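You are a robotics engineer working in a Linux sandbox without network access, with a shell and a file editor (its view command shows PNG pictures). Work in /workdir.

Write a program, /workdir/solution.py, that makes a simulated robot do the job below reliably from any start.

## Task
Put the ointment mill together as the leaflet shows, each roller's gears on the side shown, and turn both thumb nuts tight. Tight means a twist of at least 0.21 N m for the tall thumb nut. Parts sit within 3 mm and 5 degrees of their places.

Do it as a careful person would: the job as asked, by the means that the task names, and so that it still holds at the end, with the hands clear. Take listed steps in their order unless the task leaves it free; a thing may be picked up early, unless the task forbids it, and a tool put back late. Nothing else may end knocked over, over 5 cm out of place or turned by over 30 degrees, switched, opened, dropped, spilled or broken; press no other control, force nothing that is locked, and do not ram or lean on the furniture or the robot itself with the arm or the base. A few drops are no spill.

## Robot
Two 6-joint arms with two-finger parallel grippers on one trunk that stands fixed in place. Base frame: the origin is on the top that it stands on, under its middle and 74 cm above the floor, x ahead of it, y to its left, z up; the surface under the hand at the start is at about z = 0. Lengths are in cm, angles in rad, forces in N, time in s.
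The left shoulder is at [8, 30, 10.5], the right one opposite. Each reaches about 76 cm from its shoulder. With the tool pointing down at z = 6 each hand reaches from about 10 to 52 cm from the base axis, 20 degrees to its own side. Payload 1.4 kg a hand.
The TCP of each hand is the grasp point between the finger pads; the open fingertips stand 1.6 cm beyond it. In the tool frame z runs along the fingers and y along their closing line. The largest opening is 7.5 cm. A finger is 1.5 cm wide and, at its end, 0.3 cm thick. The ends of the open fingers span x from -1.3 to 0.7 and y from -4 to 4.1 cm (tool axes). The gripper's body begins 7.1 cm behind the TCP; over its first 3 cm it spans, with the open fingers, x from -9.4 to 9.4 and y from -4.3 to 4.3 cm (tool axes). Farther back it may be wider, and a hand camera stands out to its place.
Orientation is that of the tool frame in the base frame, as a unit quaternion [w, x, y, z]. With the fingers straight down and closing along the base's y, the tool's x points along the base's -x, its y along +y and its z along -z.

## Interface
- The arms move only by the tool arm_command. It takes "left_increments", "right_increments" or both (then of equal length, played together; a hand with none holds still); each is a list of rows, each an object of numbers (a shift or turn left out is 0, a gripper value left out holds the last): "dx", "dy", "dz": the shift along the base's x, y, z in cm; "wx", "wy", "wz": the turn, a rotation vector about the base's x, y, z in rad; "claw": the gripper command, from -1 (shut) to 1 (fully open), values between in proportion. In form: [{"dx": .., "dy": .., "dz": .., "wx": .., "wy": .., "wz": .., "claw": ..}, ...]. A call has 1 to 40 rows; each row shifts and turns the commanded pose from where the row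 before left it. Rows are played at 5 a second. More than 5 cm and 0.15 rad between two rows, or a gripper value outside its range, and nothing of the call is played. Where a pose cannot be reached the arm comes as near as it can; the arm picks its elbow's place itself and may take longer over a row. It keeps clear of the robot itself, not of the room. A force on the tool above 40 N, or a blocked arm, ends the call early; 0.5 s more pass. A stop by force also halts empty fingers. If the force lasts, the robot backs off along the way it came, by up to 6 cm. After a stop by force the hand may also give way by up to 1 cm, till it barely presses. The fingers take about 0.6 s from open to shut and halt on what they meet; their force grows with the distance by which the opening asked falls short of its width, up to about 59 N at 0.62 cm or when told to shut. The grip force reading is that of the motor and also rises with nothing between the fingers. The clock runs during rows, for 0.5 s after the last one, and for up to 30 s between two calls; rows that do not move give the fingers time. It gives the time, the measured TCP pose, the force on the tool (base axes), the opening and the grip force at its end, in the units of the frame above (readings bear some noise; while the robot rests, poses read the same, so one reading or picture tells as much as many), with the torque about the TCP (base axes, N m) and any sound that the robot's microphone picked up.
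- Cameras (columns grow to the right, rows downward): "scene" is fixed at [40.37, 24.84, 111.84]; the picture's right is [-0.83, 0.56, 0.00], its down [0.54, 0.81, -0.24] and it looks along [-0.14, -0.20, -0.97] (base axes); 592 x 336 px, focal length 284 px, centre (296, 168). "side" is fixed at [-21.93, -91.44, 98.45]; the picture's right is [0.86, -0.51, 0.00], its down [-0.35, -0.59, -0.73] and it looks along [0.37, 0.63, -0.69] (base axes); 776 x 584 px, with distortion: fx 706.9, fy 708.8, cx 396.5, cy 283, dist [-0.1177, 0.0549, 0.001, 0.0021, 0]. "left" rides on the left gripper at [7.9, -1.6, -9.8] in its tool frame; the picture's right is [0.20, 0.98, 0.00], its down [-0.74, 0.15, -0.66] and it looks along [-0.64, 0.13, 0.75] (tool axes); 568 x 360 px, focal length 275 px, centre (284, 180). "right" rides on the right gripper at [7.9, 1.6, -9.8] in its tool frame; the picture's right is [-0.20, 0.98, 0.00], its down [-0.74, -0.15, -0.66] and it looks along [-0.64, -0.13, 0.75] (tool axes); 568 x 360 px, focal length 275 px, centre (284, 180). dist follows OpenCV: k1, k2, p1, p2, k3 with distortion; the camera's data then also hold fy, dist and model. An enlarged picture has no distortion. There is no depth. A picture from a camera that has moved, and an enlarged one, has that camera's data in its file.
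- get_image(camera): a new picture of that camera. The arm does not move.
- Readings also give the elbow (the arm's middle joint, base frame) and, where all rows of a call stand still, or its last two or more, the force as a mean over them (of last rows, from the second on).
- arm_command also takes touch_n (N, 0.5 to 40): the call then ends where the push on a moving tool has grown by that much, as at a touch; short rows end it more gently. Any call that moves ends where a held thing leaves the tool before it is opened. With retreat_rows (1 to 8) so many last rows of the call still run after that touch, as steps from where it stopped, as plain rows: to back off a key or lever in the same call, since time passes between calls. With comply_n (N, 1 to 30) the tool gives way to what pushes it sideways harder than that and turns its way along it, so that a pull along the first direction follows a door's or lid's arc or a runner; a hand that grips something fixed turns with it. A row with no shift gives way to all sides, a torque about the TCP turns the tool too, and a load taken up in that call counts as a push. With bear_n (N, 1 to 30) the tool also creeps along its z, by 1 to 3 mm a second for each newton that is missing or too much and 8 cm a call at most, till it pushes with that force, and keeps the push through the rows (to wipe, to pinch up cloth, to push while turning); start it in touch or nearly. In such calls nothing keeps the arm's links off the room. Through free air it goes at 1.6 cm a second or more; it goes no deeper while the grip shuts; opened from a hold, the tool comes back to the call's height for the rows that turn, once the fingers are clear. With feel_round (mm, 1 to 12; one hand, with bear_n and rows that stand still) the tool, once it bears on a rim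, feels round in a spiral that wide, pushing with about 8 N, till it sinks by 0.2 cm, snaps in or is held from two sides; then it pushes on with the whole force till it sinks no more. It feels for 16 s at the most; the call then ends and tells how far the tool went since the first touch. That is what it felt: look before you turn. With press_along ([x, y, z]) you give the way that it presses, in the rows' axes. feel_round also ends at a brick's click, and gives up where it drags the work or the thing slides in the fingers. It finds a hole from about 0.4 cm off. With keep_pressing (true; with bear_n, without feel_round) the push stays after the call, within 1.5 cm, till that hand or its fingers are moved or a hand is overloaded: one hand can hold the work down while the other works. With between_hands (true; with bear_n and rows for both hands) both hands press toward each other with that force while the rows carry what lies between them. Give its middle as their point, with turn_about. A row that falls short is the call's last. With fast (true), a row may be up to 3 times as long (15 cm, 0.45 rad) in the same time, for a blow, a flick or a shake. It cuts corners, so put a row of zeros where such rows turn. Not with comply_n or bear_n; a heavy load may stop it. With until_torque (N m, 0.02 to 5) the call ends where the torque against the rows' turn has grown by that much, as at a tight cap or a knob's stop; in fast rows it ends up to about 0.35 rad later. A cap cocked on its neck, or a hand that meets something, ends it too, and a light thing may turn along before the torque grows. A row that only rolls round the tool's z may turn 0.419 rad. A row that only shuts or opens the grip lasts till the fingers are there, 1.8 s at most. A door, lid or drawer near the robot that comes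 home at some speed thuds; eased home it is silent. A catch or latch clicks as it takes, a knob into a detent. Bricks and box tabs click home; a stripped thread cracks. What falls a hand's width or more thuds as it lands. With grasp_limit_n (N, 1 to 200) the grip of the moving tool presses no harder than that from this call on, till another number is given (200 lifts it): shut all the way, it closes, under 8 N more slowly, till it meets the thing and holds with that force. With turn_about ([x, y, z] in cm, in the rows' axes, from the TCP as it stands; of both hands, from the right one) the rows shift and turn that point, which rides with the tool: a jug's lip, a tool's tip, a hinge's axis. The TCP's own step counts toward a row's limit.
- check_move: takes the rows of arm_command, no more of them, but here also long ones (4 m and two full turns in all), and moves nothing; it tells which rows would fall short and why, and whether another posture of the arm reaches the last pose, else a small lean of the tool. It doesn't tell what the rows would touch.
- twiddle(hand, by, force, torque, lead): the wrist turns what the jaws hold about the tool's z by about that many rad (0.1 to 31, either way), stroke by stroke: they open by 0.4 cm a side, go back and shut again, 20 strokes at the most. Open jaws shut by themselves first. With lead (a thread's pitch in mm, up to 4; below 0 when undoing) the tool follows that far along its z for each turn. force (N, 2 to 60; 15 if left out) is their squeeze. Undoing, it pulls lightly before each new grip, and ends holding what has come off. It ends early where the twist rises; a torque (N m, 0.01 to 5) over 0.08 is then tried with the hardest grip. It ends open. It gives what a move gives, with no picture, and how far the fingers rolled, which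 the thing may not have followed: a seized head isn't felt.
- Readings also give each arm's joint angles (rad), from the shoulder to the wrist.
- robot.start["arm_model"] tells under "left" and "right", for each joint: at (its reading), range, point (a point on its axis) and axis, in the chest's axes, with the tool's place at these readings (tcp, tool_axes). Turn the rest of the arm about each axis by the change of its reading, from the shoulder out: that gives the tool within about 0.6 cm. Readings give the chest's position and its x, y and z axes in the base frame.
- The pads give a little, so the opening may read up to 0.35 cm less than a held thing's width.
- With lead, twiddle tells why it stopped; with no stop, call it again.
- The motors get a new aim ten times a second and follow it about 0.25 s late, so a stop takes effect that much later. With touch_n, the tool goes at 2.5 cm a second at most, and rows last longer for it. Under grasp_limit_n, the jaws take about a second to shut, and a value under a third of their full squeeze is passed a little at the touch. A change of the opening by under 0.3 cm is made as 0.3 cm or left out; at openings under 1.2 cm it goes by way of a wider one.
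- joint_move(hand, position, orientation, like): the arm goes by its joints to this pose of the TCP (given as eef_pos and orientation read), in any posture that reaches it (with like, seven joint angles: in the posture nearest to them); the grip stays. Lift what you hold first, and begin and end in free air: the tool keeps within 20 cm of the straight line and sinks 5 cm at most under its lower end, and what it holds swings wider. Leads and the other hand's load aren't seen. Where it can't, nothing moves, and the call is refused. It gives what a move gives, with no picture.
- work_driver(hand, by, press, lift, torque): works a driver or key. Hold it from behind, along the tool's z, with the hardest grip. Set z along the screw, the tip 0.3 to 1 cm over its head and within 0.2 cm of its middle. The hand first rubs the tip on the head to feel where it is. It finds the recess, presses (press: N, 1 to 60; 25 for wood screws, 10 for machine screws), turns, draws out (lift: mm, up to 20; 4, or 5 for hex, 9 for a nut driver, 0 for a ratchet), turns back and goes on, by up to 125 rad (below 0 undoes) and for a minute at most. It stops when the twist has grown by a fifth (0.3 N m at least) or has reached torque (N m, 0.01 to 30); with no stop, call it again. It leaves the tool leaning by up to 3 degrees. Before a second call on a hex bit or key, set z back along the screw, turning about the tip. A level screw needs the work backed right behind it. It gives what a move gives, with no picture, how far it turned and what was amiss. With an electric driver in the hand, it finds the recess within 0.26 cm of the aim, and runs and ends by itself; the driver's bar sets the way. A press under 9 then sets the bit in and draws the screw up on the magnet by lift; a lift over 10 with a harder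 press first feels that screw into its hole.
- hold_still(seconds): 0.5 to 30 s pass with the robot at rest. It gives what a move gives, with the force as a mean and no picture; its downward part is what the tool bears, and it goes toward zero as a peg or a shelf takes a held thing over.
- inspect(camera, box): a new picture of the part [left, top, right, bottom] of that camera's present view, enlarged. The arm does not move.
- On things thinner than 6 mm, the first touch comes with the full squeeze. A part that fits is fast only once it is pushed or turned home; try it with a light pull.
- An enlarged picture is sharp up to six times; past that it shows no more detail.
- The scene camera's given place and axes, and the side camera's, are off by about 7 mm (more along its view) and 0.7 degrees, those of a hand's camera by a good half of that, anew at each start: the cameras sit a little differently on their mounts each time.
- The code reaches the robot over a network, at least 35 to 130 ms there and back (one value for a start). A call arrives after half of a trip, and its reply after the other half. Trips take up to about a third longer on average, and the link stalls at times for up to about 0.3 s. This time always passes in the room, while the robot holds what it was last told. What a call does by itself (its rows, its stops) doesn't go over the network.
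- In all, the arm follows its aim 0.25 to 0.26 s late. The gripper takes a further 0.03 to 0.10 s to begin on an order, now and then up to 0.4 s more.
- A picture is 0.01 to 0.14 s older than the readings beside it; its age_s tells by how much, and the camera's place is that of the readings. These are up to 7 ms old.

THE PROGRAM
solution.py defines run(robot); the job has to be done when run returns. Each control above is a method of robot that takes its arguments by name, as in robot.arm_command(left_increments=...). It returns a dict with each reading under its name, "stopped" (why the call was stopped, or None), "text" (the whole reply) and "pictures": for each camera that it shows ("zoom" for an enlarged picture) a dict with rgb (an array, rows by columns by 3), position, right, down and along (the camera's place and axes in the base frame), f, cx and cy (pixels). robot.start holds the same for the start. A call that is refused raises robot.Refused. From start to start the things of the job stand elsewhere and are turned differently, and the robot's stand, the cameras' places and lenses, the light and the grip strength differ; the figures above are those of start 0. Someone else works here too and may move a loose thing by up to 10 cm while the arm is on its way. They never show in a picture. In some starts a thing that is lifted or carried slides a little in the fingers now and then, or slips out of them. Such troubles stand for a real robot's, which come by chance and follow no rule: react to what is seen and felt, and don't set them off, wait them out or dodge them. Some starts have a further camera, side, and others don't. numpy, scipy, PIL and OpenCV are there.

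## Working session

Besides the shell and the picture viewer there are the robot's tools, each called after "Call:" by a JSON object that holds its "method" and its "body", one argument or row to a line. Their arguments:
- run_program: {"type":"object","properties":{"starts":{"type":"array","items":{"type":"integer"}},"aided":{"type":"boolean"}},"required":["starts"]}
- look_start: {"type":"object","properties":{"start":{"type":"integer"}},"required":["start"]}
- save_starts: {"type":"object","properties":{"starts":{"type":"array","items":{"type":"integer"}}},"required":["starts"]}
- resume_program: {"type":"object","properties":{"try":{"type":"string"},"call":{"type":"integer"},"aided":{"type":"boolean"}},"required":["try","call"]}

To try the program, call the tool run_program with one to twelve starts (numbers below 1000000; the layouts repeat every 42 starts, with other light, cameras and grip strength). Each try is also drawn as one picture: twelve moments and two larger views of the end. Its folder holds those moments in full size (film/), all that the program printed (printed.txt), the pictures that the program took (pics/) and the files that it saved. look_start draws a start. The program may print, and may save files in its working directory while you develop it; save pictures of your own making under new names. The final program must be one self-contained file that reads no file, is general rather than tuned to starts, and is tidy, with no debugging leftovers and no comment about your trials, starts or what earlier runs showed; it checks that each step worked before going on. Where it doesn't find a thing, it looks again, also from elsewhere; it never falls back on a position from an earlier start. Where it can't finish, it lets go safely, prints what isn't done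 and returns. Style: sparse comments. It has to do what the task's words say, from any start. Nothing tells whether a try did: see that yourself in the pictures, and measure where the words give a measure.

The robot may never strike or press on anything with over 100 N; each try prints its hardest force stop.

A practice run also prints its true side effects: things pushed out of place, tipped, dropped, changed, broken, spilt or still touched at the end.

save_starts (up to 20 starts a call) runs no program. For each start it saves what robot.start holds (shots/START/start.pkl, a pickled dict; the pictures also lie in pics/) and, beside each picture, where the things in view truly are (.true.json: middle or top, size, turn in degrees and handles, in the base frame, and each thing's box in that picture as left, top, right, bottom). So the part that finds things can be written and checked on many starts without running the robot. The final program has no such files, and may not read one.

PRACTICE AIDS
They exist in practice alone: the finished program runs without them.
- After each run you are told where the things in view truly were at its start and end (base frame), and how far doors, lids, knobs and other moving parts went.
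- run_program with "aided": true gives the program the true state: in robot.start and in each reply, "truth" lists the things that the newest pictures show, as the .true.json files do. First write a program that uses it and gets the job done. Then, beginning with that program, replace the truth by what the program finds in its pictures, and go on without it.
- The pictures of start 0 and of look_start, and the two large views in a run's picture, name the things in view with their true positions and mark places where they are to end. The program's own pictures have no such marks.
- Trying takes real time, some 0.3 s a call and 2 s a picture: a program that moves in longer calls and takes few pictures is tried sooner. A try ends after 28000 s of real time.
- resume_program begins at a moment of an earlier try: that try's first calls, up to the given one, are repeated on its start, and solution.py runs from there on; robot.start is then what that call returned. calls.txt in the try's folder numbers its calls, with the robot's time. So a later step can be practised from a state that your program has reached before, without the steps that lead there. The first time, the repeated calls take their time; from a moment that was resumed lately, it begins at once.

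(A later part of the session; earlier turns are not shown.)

```bash
cd /workdir; cat src/d_view.py
```

```text
# ---------------------------------------------------------------- pictures

Match = collections.namedtuple("Match", "T share count")


def camera_pose(picture):
    U, _, V = np.linalg.svd(np.array([picture[axis] for axis in ("right", "down", "along")]).T)
    return pose(U @ V, picture["position"])


def grown(mask, pixels):
    kernel = cv2.getStructuringElement(cv2.MORPH_ELLIPSE, (2 * pixels + 1,) * 2)
    return cv2.dilate(mask.astype(np.uint8), kernel) > 0


class View:
    """A picture with its pinhole camera. `covers` are the (model, pose, growth) of all that may stand in the way."""

    def __init__(self, rgb, camera, f, centre):
        self.rgb, self.camera, self.f, self.centre = np.ascontiguousarray(rgb), camera, f, np.array(centre)
        self.size = np.array(rgb.shape[1::-1])
        self.seen, self.fingers = np.ones(rgb.shape[:2], bool), np.zeros(rgb.shape[:2], bool)
        self.table_colour = None

    @property
    def eye(self):
        return self.camera[:3, 3]

    def project(self, P):
        P = apply(inv(self.camera), P)
        return np.clip(P[..., :2] / np.maximum(P[..., 2:], 0.01) * self.f + self.centre, -2e4, 2e4)

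    def ground(self, uv, z=0.0):
        """Where the rays of these pixels reach the height z."""
        ray = np.insert((uv - self.centre) / self.f, 2, 1, axis=-1) @ self.camera[:3, :3].T
        return self.eye + ray * (z - self.eye[2]) / np.minimum(ray[..., 2:], -0.05)

    def at(self, image, uv):
        u, v = np.moveaxis(np.clip(uv, 0, self.size - 1).astype(int), -1, 0)
        return image[v, u]

    def shows(self, P, covers=()):
        uv = self.project(P)
        shown = ((uv > 3) & (uv < self.size - 3)).all(1) & self.at(self.seen, uv)
        for model, T, growth in covers:
            back = inv(T)
            shown[shown] = ~model.hides(apply(back, self.eye), apply(back, P[shown]), growth)
        return shown

    def silhouette(self, model, T, corner=(0, 0), size=None, scale=1.0):
        image = np.zeros((self.size if size is None else size)[::-1], np.uint8)
        for solid in model.solids:
            uv = (self.project(apply(T, solid.corners)) - corner) * scale - 0.5
            cv2.fillConvexPoly(image, cv2.convexHull(np.int32(uv * 8)), 1, shift=3)
        return image > 0

    def colours(self):
        """Masks of the colours, told by how they differ from the table's."""
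        smooth = cv2.GaussianBlur(self.rgb.astype(np.float32), (0, 0), 1.2)
        r, g, b = np.moveaxis(np.log((smooth + 6) / np.float32(self.table_colour + 6)), -1, 0)
        u, v, dark = r - g, b - g, r + g + b < -1.8
        bare = (np.hypot(u, v) < 0.075) & ~dark
        pale = (np.hypot(u - 0.13, v - 0.09) < 0.12) & ~bare
        return dict(bare=bare, pale=pale, black=grown(~grown(~(pale & dark), 2), 5) & dark, blue=(v - u > 0.13) & (v > 0.12),
                    yellow=(v < -0.25) & (u > 0.12), red=(u > 0.43) & (v > -0.25), green=u < -0.2)

    def image(self):
        """The picture in units of its own grain."""
        image = cv2.GaussianBlur(np.sqrt(self.rgb + np.float32(10)), (0, 0), 0.7)
        steps = norm(image[::4, 2::4] - image[::4, :-2:4], axis=2)[self.seen[::4, 2::4]]
        return image / max(float(np.percentile(steps, 40)), 0.06)

    def edges(self, model, T, covers=(), every=1):
        """The model's visible edge points, their pixels and their normals in the picture."""
        P, t = model.outline(apply(inv(T), self.eye), every)
        shown = self.shows(apply(T, P), covers)
        P, ahead = apply(T, P[shown]), apply(T, (P + 0.01 * t)[shown])
        uv = self.project(P)
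        return P, uv, unit(self.project(ahead) - uv)[:, ::-1] * (1, -1)

    def steps(self, uv, normals, reach):
        """Offsets and weights of the steps in colour along the normals."""
        s = np.arange(-reach - 2, reach + 3)
        lines = uv[:, None] + s[:, None] * normals[:, None] - 0.5
        profile = sum(cv2.remap(self.image, np.float32(lines + k * normals[:, None, ::-1] * (1, -1)), None, cv2.INTER_LINEAR,
                                borderMode=cv2.BORDER_REPLICATE) for k in (-2, 0, 2)) / 3
        rise = norm(profile[:, 2:] - profile[:, :-2], axis=2)
        a, b, c = rise[:, :-2], rise[:, 1:-1], rise[:, 2:]
        offsets = s[2:-2] + np.clip(0.5 * (a - c) / np.minimum(a - 2 * b + c, -1e-6), -0.5, 0.5)
        return offsets, ((b >= a) & (b > c)) * np.clip(1 - 1.3 / np.maximum(b, 1), 0, 1)

    def fit(self, model, prior, spread, covers=(), start=None, pivot=None, reaches=(10, 7, 4, 3, 3)):
        """Lays the model's edges on the picture's. The prior is off by about `spread`, in the pivot's axes.

        Gives the pose, the share of the visible edge points that were found, and their count."""
        pivot = shift(*apply(prior, model.middle)) if pivot is None else pivot
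        T, share = prior if start is None else start, 0.0
        stiffness = np.diag(np.array(spread) ** -2.0)
        for reach in reaches:
            P, uv, normals = self.edges(model, T, covers)
            if len(P) < 12:
                return Match(T, 0.0, len(P))
            offsets, strengths = self.steps(uv, normals, reach)
            moved = T @ inv(prior) @ pivot
            C = apply(inv(self.camera), P)
            slope = np.c_[normals, -(normals * C[:, :2]).sum(1) / C[:, 2]] * self.f / C[:, 2:] @ (inv(self.camera) @ moved)[:3, :3]
            J, d, pull = np.c_[slope, np.cross(apply(inv(moved), P), slope)], np.zeros(6), stiffness @ gap(moved, pivot)
            for width in reach * np.array([0.5, 0.4, 0.3, 0.3]):
                near = strengths * np.exp(-0.5 * ((offsets - (J @ d)[:, None]) / width) ** 2)
                best = near.argmax(1)[:, None]
                weights = near.max(1) / (2 * width) ** 2 * min(1, 200 / len(P))
                d = np.linalg.solve(J.T * weights @ J + stiffness,
                                    J.T * weights @ np.take_along_axis(offsets, best, 1)[:, 0] + pull)
            T = moved @ nudge(d) @ inv(moved) @ T
            share = (np.exp(-0.5 * (offsets - (J @ d)[:, None]) ** 2) * np.minimum(strengths / 0.6, 1)).max(1).sum() / (len(P) + 4)
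        return Match(T, share, len(P))

    def best_fit(self, model, prior, spread, covers, starts, pivot=None, rounds=5, scatter=0.3, kind=None):
        """The best fit from these starts, and from others strewn round the best so far. With a kind, its colour counts."""
        pivot = shift(*apply(prior, model.middle)) if pivot is None else pivot
        if kind:
            field = np.where(self.colours[kind.colour], 1.0, -1.0) * ~self.fingers
            field /= self.silhouette(kind.painted, prior).sum() + 2000

        def merit(found):
            colour = field[self.silhouette(kind.painted, found.T)].sum() if kind else 0
            return found.share + colour - 0.01 * ((gap(pivot, found.T @ inv(prior) @ pivot) / spread) ** 2).sum()

        best = max((self.fit(model, prior, spread, covers, start, pivot) for start in starts), key=merit)
        sizes = np.minimum(np.multiply(spread, 0.6), scatter * np.repeat((1, 0.1), 3)) * np.linspace(1.4, 0.4, rounds)[:, None]
        for d in rng.normal(0, sizes):
            start = pivot @ nudge(d) @ inv(pivot) @ best.T
            best = max(best, self.fit(model, prior, spread, covers, start, pivot, (7, 5, 4, 3, 3)), key=merit)
        return best

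    def search(self, model, poses, reach, covers=()):
        """These poses, best first, each shifted across the picture by up to the reach to where its edges suit."""
        smooth = cv2.GaussianBlur(self.image, (0, 0), 2.2)
        gx, gy = cv2.Sobel(smooth, -1, 1, 0), cv2.Sobel(smooth, -1, 0, 1)
        xx, xy, yy = (gx * gx).sum(2), (gx * gy).sum(2), (gy * gy).sum(2)
        field = (xx - yy + 2j * xy) / (xx + yy + 30)
        found = [(-1.0, poses[0])]
        for T in poses:
            P, uv, normals = self.edges(model, T, covers, 1 + len(model.p) // 700)
            if len(P) >= 12:
                per_cm = self.f / apply(inv(self.camera), P)[:, 2].mean()
                span = np.arange(-round(reach * per_cm / 3), round(reach * per_cm / 3) + 1) * 3
                moves = np.stack(np.meshgrid(span, span), -1).reshape(-1, 2)
                scores = (self.at(field, uv + moves[:, None]) @ (normals @ (1, -1j)) ** 2).real / len(P)
                move = self.camera[:3, :2] @ moves[scores.argmax()] / per_cm
                found.append((scores.max(), shift(*move) @ T))
        return [T for _, T in sorted(found, key=lambda pair: -pair[0])][:len(poses)]

    def slide(self, model, poses, reach, covers):
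        """The best three of a search, brought back along the line of sight to the level on which they stood."""
        guesses = np.array(self.search(model, poses, reach, covers)[:3])
        there = apply(guesses, model.middle)
        heights = there[:, 2] - lowest(model, guesses) + lowest(model, poses[0])
        return shift(*(self.ground(self.project(there), heights[:, None]) - there).T) @ guesses

    def seek(self, kind, T, reach, covers):
        """The best fit of a thing that stands as at T, or about the reach aside."""
        model, spread = kind.model, (reach, reach, 0.4, 0.012, 0.012, 0.2)
        guesses = self.slide(model, about(apply(T, model.middle), rz(np.linspace(-0.06, 0.06, 7) * reach)) @ T, reach, covers)
        rough = self.best_fit(model, T, spread, covers, [T, *guesses], rounds=30, scatter=0.9, kind=kind).T
        return self.best_fit(model, T, spread, covers, rough @ shift(np.array([0, -4.2, 4.2])), rounds=10, kind=kind)

    def rivals(self, kind, T, reach, covers):
        """Other ways in which a thing that was thought to stand at T may stand."""
        if kind in (CHUTE, *ROLLERS):
            return [T @ rz(PI)]
        if len(kind.rests) == 1 or lowest(kind.model, T) > 1.5:
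            return []
        turned = shift(*apply(T, kind.model.middle)[:2], lowest(kind.model, T)) @ rz(ALL_ROUND)
        return [self.slide(kind.model, turned @ shift(*-apply(rest, kind.model.middle)[:2]) @ rest, reach, covers)[0]
                for rest in kind.rests]

    def evidence(self, kind, found, covers):
        return (found.share - 0.4) * found.count + 0.5 * (self.paint(kind, found.T, covers) - 0.4).sum() * (kind.colour != "pale")

    def paint(self, kind, T, covers=()):
        """For points strewn over the thing's visible painted side: whether they have its colour."""
        P = apply(T, kind.painted.surface)
        return self.at(self.colours[kind.colour], self.project(P[self.shows(P, [*covers, (kind.model, T, 0)])]))

    def painted(self, kind, T, covers=()):
        return np.r_[self.paint(kind, T, covers), [0.6] * 5].mean()

    def hole(self, T, covers=()):
        """How plainly a bar at T shows its hole: below 0 where there is none, 0 where that cannot be seen."""
        line = apply(T, np.linspace((0.9, 0, 3.6), (3.3, 0, 3.6), 17))
        if unit(self.eye - line[8]) @ T[:3, 2] < 0.3 or not self.shows(line[5:12], covers).all():
            return 0.0
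        red = self.at(self.rgb[..., 0], self.project(line[self.shows(line, covers)])) + 5.0
        return np.log(np.median(red) / red.min()) - 0.12


class Plan(View):
    """Pictures from one place, laid out on the table's plane."""
    CELL, FLAT = 0.13, (2, 2, 0.01, 0.002, 0.002, 0.2)

    def __init__(self, eye):
        size = np.int32(np.array([156, 78]) / self.CELL)
        super().__init__(np.zeros((*size[::-1], 3), np.uint8), shift(*eye) @ rz(-PI / 2) @ rx(PI), eye[2] / self.CELL,
                         (np.array([78, 76]) - eye[1::-1]) / self.CELL)
        self.seen[:] = False

    def shade(self, parts, margin):
        return grown(np.any([self.seen & False] + [self.silhouette(model, T) for model, T, *_ in parts], axis=0), margin)

    def paste(self, view, wanted):
        corners = view.size * np.float32([(0.3, 0.3), (0.7, 0.3), (0.7, 0.7), (0.3, 0.7)])
        H = cv2.getPerspectiveTransform(np.float32(corners - 0.5), np.float32(self.project(view.ground(corners)) - 0.5))
        size = tuple(self.size.tolist())
        inside = wanted & (cv2.warpPerspective(np.uint8(view.seen) * 255, H, size) == 255)
        self.rgb[inside] = cv2.warpPerspective(view.rgb, H, size)[inside]
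        self.seen |= inside
        for stale in ("colours", "image", "table"):
            vars(self).pop(stale, None)

    def table(self):
        """The table's top, with all that stands on it."""
        _, labels, stats, _ = cv2.connectedComponentsWithStats(np.uint8(~grown(~(self.colours["bare"] & self.seen), 3)))
        large = np.r_[False, stats[1:, cv2.CC_STAT_AREA] > 3000]
        points = cv2.findNonZero(np.uint8(large[labels]))
        top = np.zeros(self.seen.shape, np.uint8)
        return top > 0 if points is None else cv2.fillConvexPoly(top, cv2.convexHull(points), 1) > 0

    def guesses(self, kind, taken):
        """Poses, best first, at which the thing's silhouette suits a patch of its colour."""
        free = self.seen & self.table & ~taken
        patches = np.uint8(self.colours[kind.colour] & free)
        _, labels, stats, centres = cv2.connectedComponentsWithStats(cv2.morphologyEx(patches, cv2.MORPH_OPEN, np.ones((3, 3))))
        layers = [(kind.painted, self.colours[kind.colour])] + [(kind.model, ~self.colours["bare"])] * (kind.painted is not kind.model)
        fields = [np.where(mask, np.float32(1), np.float32(-1)) * free for _, mask in layers]
        scale, found = min(1.0, 3.5 / kind.model.radius), []
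        half = np.full(2, int(kind.model.radius * 1.5 / self.CELL * scale))
        for rest, label in itertools.product(kind.rests, range(1, len(stats))):
            area, middle = stats[label, cv2.CC_STAT_AREA] * scale ** 2, apply(rest, kind.model.middle)
            place = self.ground(centres[label], middle[2])
            poses = shift(*place) @ rz(np.linspace(-0.3, 0.3, 13) if kind is LEAFLET else ALL_ROUND) @ shift(*-middle) @ rest
            corner = centres[label] - half / scale
            if area < 0.25 * self.silhouette(kind.painted, poses[0], corner, 2 * half, scale).sum():
                continue
            M = np.c_[np.eye(2) * scale, 2 * half - centres[label] * scale]
            windows = [cv2.warpAffine(field, M, tuple((4 * half).tolist())) for field in fields]
            turned = []
            for T in poses:
                shapes = [np.float32(self.silhouette(model, T, corner, 2 * half, scale)) for model, _ in layers]
                suits = sum(cv2.matchTemplate(w, s, cv2.TM_CCORR) / (s.sum() + 1) for w, s in zip(windows, shapes)) / len(layers)
                _, score, _, spot = cv2.minMaxLoc(suits)
                there = self.ground(centres[label] + (spot - half) / scale, middle[2])
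                score -= 0.5 * max(0, 1 - shapes[0].sum() / area) + 0.05 * (1 - rest[2, 2])
                turned.append((score, shift(*there - place) @ T))
            scores = np.array([score for score, _ in turned])
            peaks = np.flatnonzero(scores >= np.max([np.roll(scores, k) for k in range(-3, 4)], axis=0))
            found += [turned[i] for i in sorted(peaks, key=lambda i: -scores[i])[:4]]
        return sorted(found, key=lambda guess: -guess[0])

    def refit(self, model, T, reach, covers):
        turned = about(apply(T, model.middle), rz(np.linspace(-0.12, 0.12, 7) * reach ** 0.5)) @ T
        return self.best_fit(model, T, self.FLAT, covers, self.search(model, turned, reach, covers)[:3] + [T])

    def find(self, kind, taken, covers):
        """The pose of a thing of this kind that lies on the table, or None."""
        def merit(entry):
            suits, found = entry
            return suits + found.share + 0.3 * (kind in ROLLERS and found.share > 0.55)

        guesses = [(suits, T) for suits, T in self.guesses(kind, taken) if 6 < T[0, 3] < 68 or kind is LEAFLET]
        rough = sorted(((suits, self.fit(kind.model, T, self.FLAT, covers)) for suits, T in guesses[:12]), key=merit)
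        fine = [(suits, self.refit(kind.model, found.T, 1, covers)) for suits, found in rough[-3:] if suits + found.share > 0.75]
        fine = [entry for entry in fine if merit(entry) > 1.1 and (entry[1].share > 0.4 or kind is LEAFLET)]
        if fine:
            T = max(fine, key=merit)[1].T
            return max(T @ rz(HALVES), key=self.hole) if kind is BAR else T
```

```bash
cd /workdir; cat src/f_bench.py
```

```text
# ---------------------------------------------------------------- the bench: what is where, and ways round it

FIXTURES = Model([drum((0, 0), 6.5, 2, 0, 8), box((-12, 3.5), (-3.5, 3.5), (0, 60))]
                 + [solid for s in BOTH for solid in (box((2, 10), (19.5 * s, 40.5 * s), (0, 1)), drum((6, 30 * s), 5, 2, 0, 13))])
KEEP_OUT = Model(FIXTURES.solids + [box((1.7, 10.3), (18.7 * s, 41.3 * s), (0, 6.3)) for s in BOTH])
WALL_X, ARM_BERTH = 69.5, 4.0
WORK_AREA = Model([box((7, 66), (-68, 68), (0, 1))])
LEVERS = np.array([40, 40, 35, 25, 20, 15])


class Thing:
    def __init__(self, kind, T):
        self.kind, self.model, self.T = kind, kind.model, T
        self.fitted = False


class Bench:
    def __init__(self, robot):
        self.robot = robot
        self.arms = [Arm(robot, "left", 1), Arm(robot, "right", -1)]
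        self.things, self.known, self.frame, self.plan = [], [], None, None
        self.scene_shift = np.eye(4)
        self.table_colours = {}

    def besides(self, *ignored):
        return [thing for thing in self.things if thing not in ignored]

    def other(self, arm):
        return self.arms[arm is self.arms[0]]

    def clearance(self, arm, q, opening=None, ignored=None, coarse=False):
        """The least room round the arm, for each row of joint angles. The coarse check also takes in the load."""
        hand = arm.hand[0] if opening is None else hand_model(arm.side, round(opening, 1))[0]
        points = hand.skin[::3 if coarse else 1]
        spare = np.minimum(0.07 * norm(points[:, ::2] - (0, 1.6), axis=1), 0.7)
        if coarse and arm.load:
            load = apply(arm.hold, arm.load.model.skin[::2])
            points, spare = np.vstack([points, load]), np.r_[spare, np.zeros(len(load))]
        frames = arm.links(q)
        P = np.concatenate([apply(frames[3], points)] + [apply(T, link.skin[::12]) for link, T in zip(LINKS[1:], frames[1:])], 1)
        spare = np.r_[spare, np.zeros(P.shape[1] - len(spare))]
        room = np.minimum(P[..., 2], WALL_X - P[..., 0])
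        upper = LINKS[0].distance(apply(inv(frames[0]), P[:, :len(points)]).reshape(-1, 3), 0).reshape(len(P), -1)
        room[:, :len(points)] = np.minimum(room[:, :len(points)], upper)
        P, room = P.reshape(-1, 3), room.ravel()
        other = self.other(arm)
        obstacles = [(t.model, t.T, 0) for t in self.besides(ignored, arm.load)] + [(KEEP_OUT, np.eye(4), 0)]
        for model, T, berth in obstacles + [(*part, ARM_BERTH) for part in other.body(other.q if coarse else other.stance())]:
            corners = apply(T, model.corners)
            near = np.flatnonzero(P[:, 2] < corners[:, 2].max() + 3 + berth)
            near = near[((P[near] > corners.min(0) - 3 - berth) & (P[near] < corners.max(0) + 3 + berth)).all(1)]
            if len(near):
                room[near] = np.minimum(room[near], model.distance(apply(inv(T), P[near]), 3 + berth) - berth)
        return np.minimum((room.reshape(len(q), -1) - spare).min(1), 2.3)

    def route(self, arm, goal, berth=2.0):
        """Rows of joint angles that lead to the goal, clear of everything and well over the table."""
        ends = np.array([arm.q, goal])
        at_ends, tips = self.clearance(arm, ends, coarse=True), arm.fk(ends)[:, :3, 3]
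        low = apply(arm.hold, arm.load.model.corners) if arm.load else np.array([(0, y, 1.6) for y in (-4, 4)])
        floors = apply(arm.fk(ends), low)[..., 2].min(1)

        def free(q):
            T = arm.fk(q)
            away = norm(T[:, None, :3, 3] - tips, axis=2)
            fine = (arm.reserve(q) > min(0, arm.reserve(ends).min()) - 0.01) & (T[:, 2, 3] < 48)
            fine &= apply(T, low)[..., 2].min(1) > np.minimum((floors - 0.3 + 0.5 * away).min(1), 8)
            if fine.any():
                fine[fine] = self.clearance(arm, q[fine], coarse=True) > np.minimum((at_ends - 0.25 + 0.1 * berth * away[fine]).min(1), berth)
            return fine

        def rows(corners):
            marks, stops = np.r_[0, np.cumsum(norm(np.diff(corners, axis=0) * LEVERS, axis=1))], [0.0]
            while stops[-1] < marks[-1] or len(stops) < 2:
                stops.append(stops[-1] + min(3.2, 0.9 + 0.35 * min(stops[-1], marks[-1] - stops[-1])))
            return np.array([np.interp(stops[1:], marks, angles) for angles in corners.T]).T

        @functools.lru_cache(None)
        def snags(a, b):
            q = rows(nodes[[a, b]])
            return q[~free(q)]

        if free(rows(ends)).all():
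            return rows(ends)
        nodes = ends[0] + rng.uniform(-0.25, 1.25, (700, 1)).clip(0, 1) * (goal - ends[0])
        nodes += rng.uniform(0.1, 1.3, (700, 1)) * rng.normal((0, -0.25, -0.3, 0, 0, 0), (0.2, 0.35, 0.35, 0.3, 0.25, 0.4), (700, 6))
        above = rng.normal(0, 1.5, (100, 3)) + rng.uniform(2, 16, (100, 1)) * EZ
        nodes[:100] = arm.reach(shift(*above.T) @ arm.fk(np.tile(ends, (50, 1))))
        nodes = np.vstack([ends, nodes[free(nodes)]])
        lengths = norm((nodes[:, None] - nodes) * LEVERS, axis=2) + 1e-6
        costs = lengths ** 1.15 + 2
        for _ in range(120):
            onward, chain = dijkstra(costs, indices=1, return_predecessors=True)[1], [0]
            while chain[-1] != 1:
                chain.append(onward[chain[-1]])
            blocked = next((pair for pair in zip(chain, chain[1:]) if len(snags(*pair))), None)
            if not blocked:
                short = [0]
                while short[-1] != 1:
                    short.append(next(node for node in chain[::-1] if not len(snags(short[-1], node))))
                return rows(nodes[short])
            squares = (((nodes - snags(*blocked)[len(snags(*blocked)) // 2]) * LEVERS) ** 2).sum(1)
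            along = (squares - squares[:, None]) / (2 * lengths) + lengths / 2
            costs += 40 * np.exp((along ** 2 - squares - (along - along.clip(0, lengths)) ** 2) / 30)
            costs[blocked[::-1]] = 1e6
        if berth < 0.8:
            raise Trouble(f"the {arm.name} arm finds no free way")
        return self.route(arm, goal, 0.6 * berth)

    def travel(self, arm, goal):
        if not self.other(arm).load:
            self.stand(self.other(arm))
        arm.follow(self.route(arm, goal))
        if abs(arm.q - goal).max() > 0.035:
            arm.jump(goal)

    def stand(self, arm, stance=0):
        goal = arm.stance(stance)
        if abs(goal - arm.q).max() > 0.1:
            arm.correction = np.eye(4)
            arm.follow(self.route(arm, goal))
            arm.jump(goal)

    # ------------------------------------------------------------ looking from above

    def photograph(self, plan):
        """Adds to the plan what the scene camera now sees of the table and the plan still lacks."""
        picture = self.robot.start["pictures"]["scene"]
        whole = View(picture["rgb"], self.scene_shift @ camera_pose(picture), picture["f"], (picture["cx"], picture["cy"]))
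        plan = plan or Plan(whole.eye)
        wanted = ~plan.seen & ~plan.shade([(FIXTURES, np.eye(4))] + [part for arm in self.arms for part in arm.body(arm.q)], 9)
        ground = plan.ground(np.argwhere(wanted[::8, ::8])[:, ::-1] * 8.0)
        uv = whole.project(ground[(ground[:, 0] > 5) & (ground[:, 0] < 73) & (abs(ground[:, 1]) < 75)])
        uv = uv[((uv > 1) & (uv < whole.size - 1)).all(1)]
        tile = whole.size / max(1.0, plan.f / whole.f)
        for centre in np.unique(uv // (tile - 2), axis=0) * (tile - 2) + tile / 2 - 1:
            corner = np.clip(centre - tile / 2, 0, whole.size - tile - 0.01)
            zoom = self.robot.inspect(camera="scene", box=np.r_[corner, corner + tile].clip(0).tolist())["pictures"]["zoom"]
            plan.paste(View(zoom["rgb"], whole.camera, zoom["f"], (zoom["cx"], zoom["cy"])), wanted)
        middle = np.s_[100:500:4, 250:950:4]
        plan.table_colour = np.median(plan.rgb[middle][plan.seen[middle]], axis=0)
        return plan

    def identify(self, plan):
        """Finds all that stands on the table, and gives the kinds that are missing."""
        self.things = list(self.known)
        fitted = [thing for thing in self.known if thing.fitted]
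        for stand in (thing for thing in self.known if thing.kind in (FRAME, RACK)):
            T = plan.refit(stand.model, stand.T, 5, [(t.model, t.T, 0) for t in fitted]).T
            if norm(apply(T - stand.T, stand.model.corners), axis=1).max() > 1:
                for thing in fitted * (stand is self.frame) + [stand]:
                    thing.T = T @ inv(stand.T) @ thing.T
        missing = [FRAME, LEAFLET, RACK, *LOOSE]
        for thing in self.things:
            missing.remove(thing.kind)
        for kind in list(missing):
            covers = [(t.model, t.T, 0) for t in self.things]
            T = self.in_rack(plan, kind) if kind in ROLLERS else None
            if T is None:
                taken = [(RACK_BAY if kind is NUT and t.kind is RACK else t.model, t.T) for t in self.things]
                T = plan.find(FULL_RACK if kind is RACK else kind, plan.shade(taken, 3), covers)
            if T is not None:
                on_rack = any(model is RACK.model and model.depth(apply(inv(at) @ T, [0.15 * EZ]))[0] > 0 for model, at, _ in covers)
                self.things.append(Thing(kind, shift(z=0.45 * on_rack) @ T))
                missing.remove(kind)
        self.frame = next((t for t in self.things if t.kind is FRAME), None)
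        strange = ~grown(plan.colours["bare"] | plan.shade([(t.model, t.T) for t in self.things], 8) | ~plan.seen | ~plan.table, 8)
        for contour in cv2.findContours(np.uint8(strange), cv2.RETR_EXTERNAL, cv2.CHAIN_APPROX_SIMPLE)[0]:
            centre, size, angle = cv2.minAreaRect(np.float32(plan.ground(contour[:, 0])[:, :2]))
            x, y = np.array(size) / 2 + 1
            if max(x, y) < 12:
                lump = Model([box((-x, x), (-y, y), (0, min(14, 2.5 * min(x, y))))])
                self.things.append(Thing(Kind("other thing", lump, None), shift(*centre) @ rz(np.radians(angle))))
        return missing

    def in_rack(self, plan, kind):
        racks = [(FULL_RACK.model, t.T, 0) for t in self.things if t.kind is RACK]
        places = [T @ cradle @ rz(way) for _, T, _ in racks for cradle in CRADLES for way in HALVES]
        shares = [max(plan.painted(kind, T @ shift(x), racks) for x in (-0.6, -0.3, 0, 0.3, 0.6)) for T in places]
        return places[np.argmax(shares)] if places and max(shares) > 0.62 else None

    def survey(self, thorough):
        """Looks the table over, moving the arms to uncover what they hide."""
        plan, stances = None, (0, 0)
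        for _ in range(4):
            for arm, stance in zip(self.arms, stances):
                self.stand(arm, stance)
            self.plan = plan = self.photograph(plan)
            missing = self.identify(plan)
            hidden = plan.silhouette(WORK_AREA, np.eye(4)) & ~plan.seen & ~plan.shade([(FIXTURES, np.eye(4))], 9)
            shades = [[hidden & plan.shade(arm.body(arm.stance(i)), 9) for i in range(len(STANCES))] for arm in self.arms]
            before, stances = stances, tuple(np.sum(shades, axis=(2, 3)).argmin(1))
            gain = (hidden & ~shades[0][stances[0]] & ~shades[1][stances[1]]).sum() * Plan.CELL ** 2
            if stances == before or gain < (1 if missing else 15) or not (missing or thorough):
                return

    # ------------------------------------------------------------ looking from the hands

    def look(self, arm):
        arm.rest()
        picture = self.robot.get_image(camera=arm.name)["pictures"][arm.name]
        view = View(picture["rgb"], arm.tool @ arm.mount, picture["f"], (picture["cx"], picture["cy"]))
        view.fingers = view.silhouette(arm.hand[1], arm.tool)
        ground = view.ground(np.stack(np.meshgrid(*(np.arange(8.0, n, 16) for n in view.size)), -1).reshape(-1, 2))
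        ground = ground[self.plan.shows(ground) & self.plan.at(self.plan.colours["bare"], self.plan.project(ground))]
        ground = ground[view.shows(ground, self.covers(arm))]
        if len(ground) > 15:
            self.table_colours[arm] = np.median(view.at(view.rgb, view.project(ground)), axis=0)
        view.table_colour = self.table_colours.get(arm, self.plan.table_colour)
        return view

    def covers(self, arm, *ignored):
        hands = [(arm.hand[1], arm.tool, 0.2)] + [(a.hand[0], a.tool, 0.7) for a in self.arms if a.load and a is not arm]
        load = [(arm.load.model, arm.tool @ arm.hold, 0.15)] if arm.load and arm.load not in ignored else []
        near = [t for t in self.besides(arm.load, *ignored) if norm(t.T[:2, 3] - arm.tool[:2, 3]) < 30 and t.kind.colour]
        return hands + load + [(t.model, t.T, 0.0) for t in near]

    def viewpoints(self, arm, target, near, far):
        """Joint angles at which the hand's camera has the target clear of the fingers."""
        def some(lo, hi):
            return rng.uniform(lo, hi, 3000)

        camera = (shift(*target) @ rz(some(-PI, PI)) @ rx(PI + some(0, 0.8)) @ shift(z=-some(near, far))
                  @ rz(some(-PI, PI)) @ ry(some(-0.2, 0.2)) @ rx(-0.27))
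        q = arm.ik(camera @ inv(arm.mount))
        q = q[(arm.reserve(q) > 0.08) & (abs(q[:, 4]) < 0.9) & (q[:, 3] > -0.3)][:120]
        return q[self.clearance(arm, q, coarse=True) > 2] if len(q) else q

    def calibrate(self):
        """Finds the joints' offsets, the cameras' seats and the frame's place from views of the frame."""
        start, middle = self.frame.T, shift(*FRAME.model.middle)
        mounts, sights, tips = [arm.mount for arm in self.arms], [], []
        spread = np.r_[1.5, 1.5, 0.015, 2 * ([0.02] * 3 + [0.05] * 3 + [0.3] * 3 + [0.006] * 3)]

        def misfit(x):
            self.frame.T = start @ shift(x[0], x[1]) @ rz(x[2])
            for arm, mount, own in zip(self.arms, mounts, x[3:].reshape(2, 12)):
                arm.offset, arm.mount = own[:6], mount @ nudge(own[6:])
            gaps = [gap(self.frame.T @ middle, arm.fk(read + arm.offset) @ arm.mount @ seen @ middle) for arm, read, seen in sights]
            gaps += [gap(np.eye(4), arm.mount @ seen) * ([3] * 3 + [0.2] * 3) for arm, seen in tips]
            return np.r_[x / spread / 3, (np.array(gaps) / ([0.25] * 3 + [0.012] * 3)).ravel()]

        def solve():
            misfit(least_squares(misfit, np.zeros(27), x_scale=spread, loss="soft_l1").x)

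        for arm in self.arms:
            self.stand(self.other(arm))
            places = self.viewpoints(arm, apply(start, (0, 0, 5)), 20, 36)
            heights = lowest(arm.hand[0], arm.fk(places))
            visited, brightest = [], 0
            for _ in range(11):
                novelty = norm((places[:, None] - visited) * (2, 2, 2, 1.5, 1.5, 0.6), axis=2).min(1) if visited else heights
                best = np.argmax(novelty * (heights > (18 if len(visited) > 1 else 20)))
                self.travel(arm, places[best])
                heights[best] = 0
                view, covers = self.look(arm), self.covers(arm, self.frame)
                loose = 1.0 if len(visited) < 2 else 0.3
                guess = view.search(FRAME.model, self.frame.T @ rz(np.linspace(-0.12, 0.12, 5) * loose), 6 * loose, covers)[0]
                T, share, _ = view.fit(FRAME.model, guess, [2] * 3 + [0.08] * 3, covers, reaches=(14, 12, 10, 7, 5, 4, 3, 3))
                if share > 0.48:
                    visited.append(arm.q)
                    sights.append((arm, arm.read, inv(view.camera) @ T))
                    solve()
                brightest = np.maximum(brightest, view.rgb)
                if len(visited) == 6:
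                    break
            if len(visited) < 4:
                raise Trouble(f"the {arm.name} hand's camera does not make out the frame")
            view, ends = View(brightest, arm.mount, view.f, view.centre), Model(fingers(arm.opening, 2), step=0.08)
            T, share, _ = view.fit(ends, np.eye(4), [0.5] * 3 + [0.004] * 3, start=view.search(ends, [np.eye(4)], 0.8)[0])
            if share > 0.25:
                tips.append((arm, inv(arm.mount) @ T))
                solve()
        self.scene_shift = shift(*self.frame.T[:2, 3] - start[:2, 3])
        for thing in self.besides(self.frame):
            thing.T = self.scene_shift @ thing.T
        self.known = [thing for thing in self.things if thing.kind in (FRAME, LEAFLET, RACK)]

    def locate(self, arm, thing, reach):
        """Measures where a thing stands, near where it was last seen. Tells whether it stands much as was thought."""
        view, covers, kind, before = self.look(arm), self.covers(arm, thing), thing.kind, thing.T
        found = expected = view.seek(kind, before, reach, covers)
        if reach > 2:
            rivals = [view.seek(kind, T, reach, covers) for T in view.rivals(kind, before, reach, covers)]
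            found = max([expected, *rivals], key=lambda match: view.evidence(kind, match, covers) * (1 + 0.08 * (match is expected)))
            if kind is BAR and view.hole(found.T @ rz(PI), covers) > view.hole(found.T, covers):
                found = found._replace(T=found.T @ rz(PI))
        if found.share < (0.5 if view.painted(kind, found.T, covers) > 0.35 else 0.68):
            raise Trouble(f"the {kind.name} is not where it was seen")
        thing.T = found.T
        return found is expected and norm(apply(found.T - before, kind.model.corners), axis=1).max() < 3

    def inspect_load(self, arm, view):
        """Measures how the load sits in the fingers, and tells whether it was made out."""
        model, covers, prior = arm.load.model, self.covers(arm, arm.load), arm.tool @ arm.hold
        if not arm.loaded:
            raise Trouble(f"the {arm.load.kind.name} slipped from the fingers")
        pads = arm.tool @ shift(z=1)
        steady = view.fit(model, prior, (0.06, 0.04, 0.06, 0.01, 0.03, 0.01), covers, prior, pads, (5, 4, 3, 3))
        slip, rounds = (1.0, 6) if steady.share > 0.58 else (2.2, 40)
        spread = (0.5 * slip, 0.1, 0.5 * slip, 0.03, 0.12 * slip, 0.03)
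        guesses = view.search(model, pads @ ry(np.arange(-0.2 * slip, 0.21 * slip, 0.1)) @ inv(pads) @ prior, slip, covers)[:3]
        slid = view.best_fit(model, prior, spread, covers, [prior, *guesses], pads, rounds, 0.35 * slip, arm.load.kind)
        found = slid if slid.share > max(steady.share + 0.07, 0.45) and slid.count > max(0.7 * steady.count, 35) else steady
        if found.share > 0.4:
            arm.hold = inv(arm.tool) @ found.T
        return found.share > 0.4 or found.count < 40

    def anchor(self, arm, view):
        """Corrects the arm's place by where its camera sees the frame."""
        found = view.best_fit(FRAME.model, self.frame.T, [0.4] * 3 + [0.012] * 3, self.covers(arm, self.frame), [self.frame.T])
        if found.share > 0.45 and found.count > 50:
            correction = self.frame.T @ inv(found.T)
            arm.correction, view.camera = correction @ arm.correction, correction @ view.camera
```

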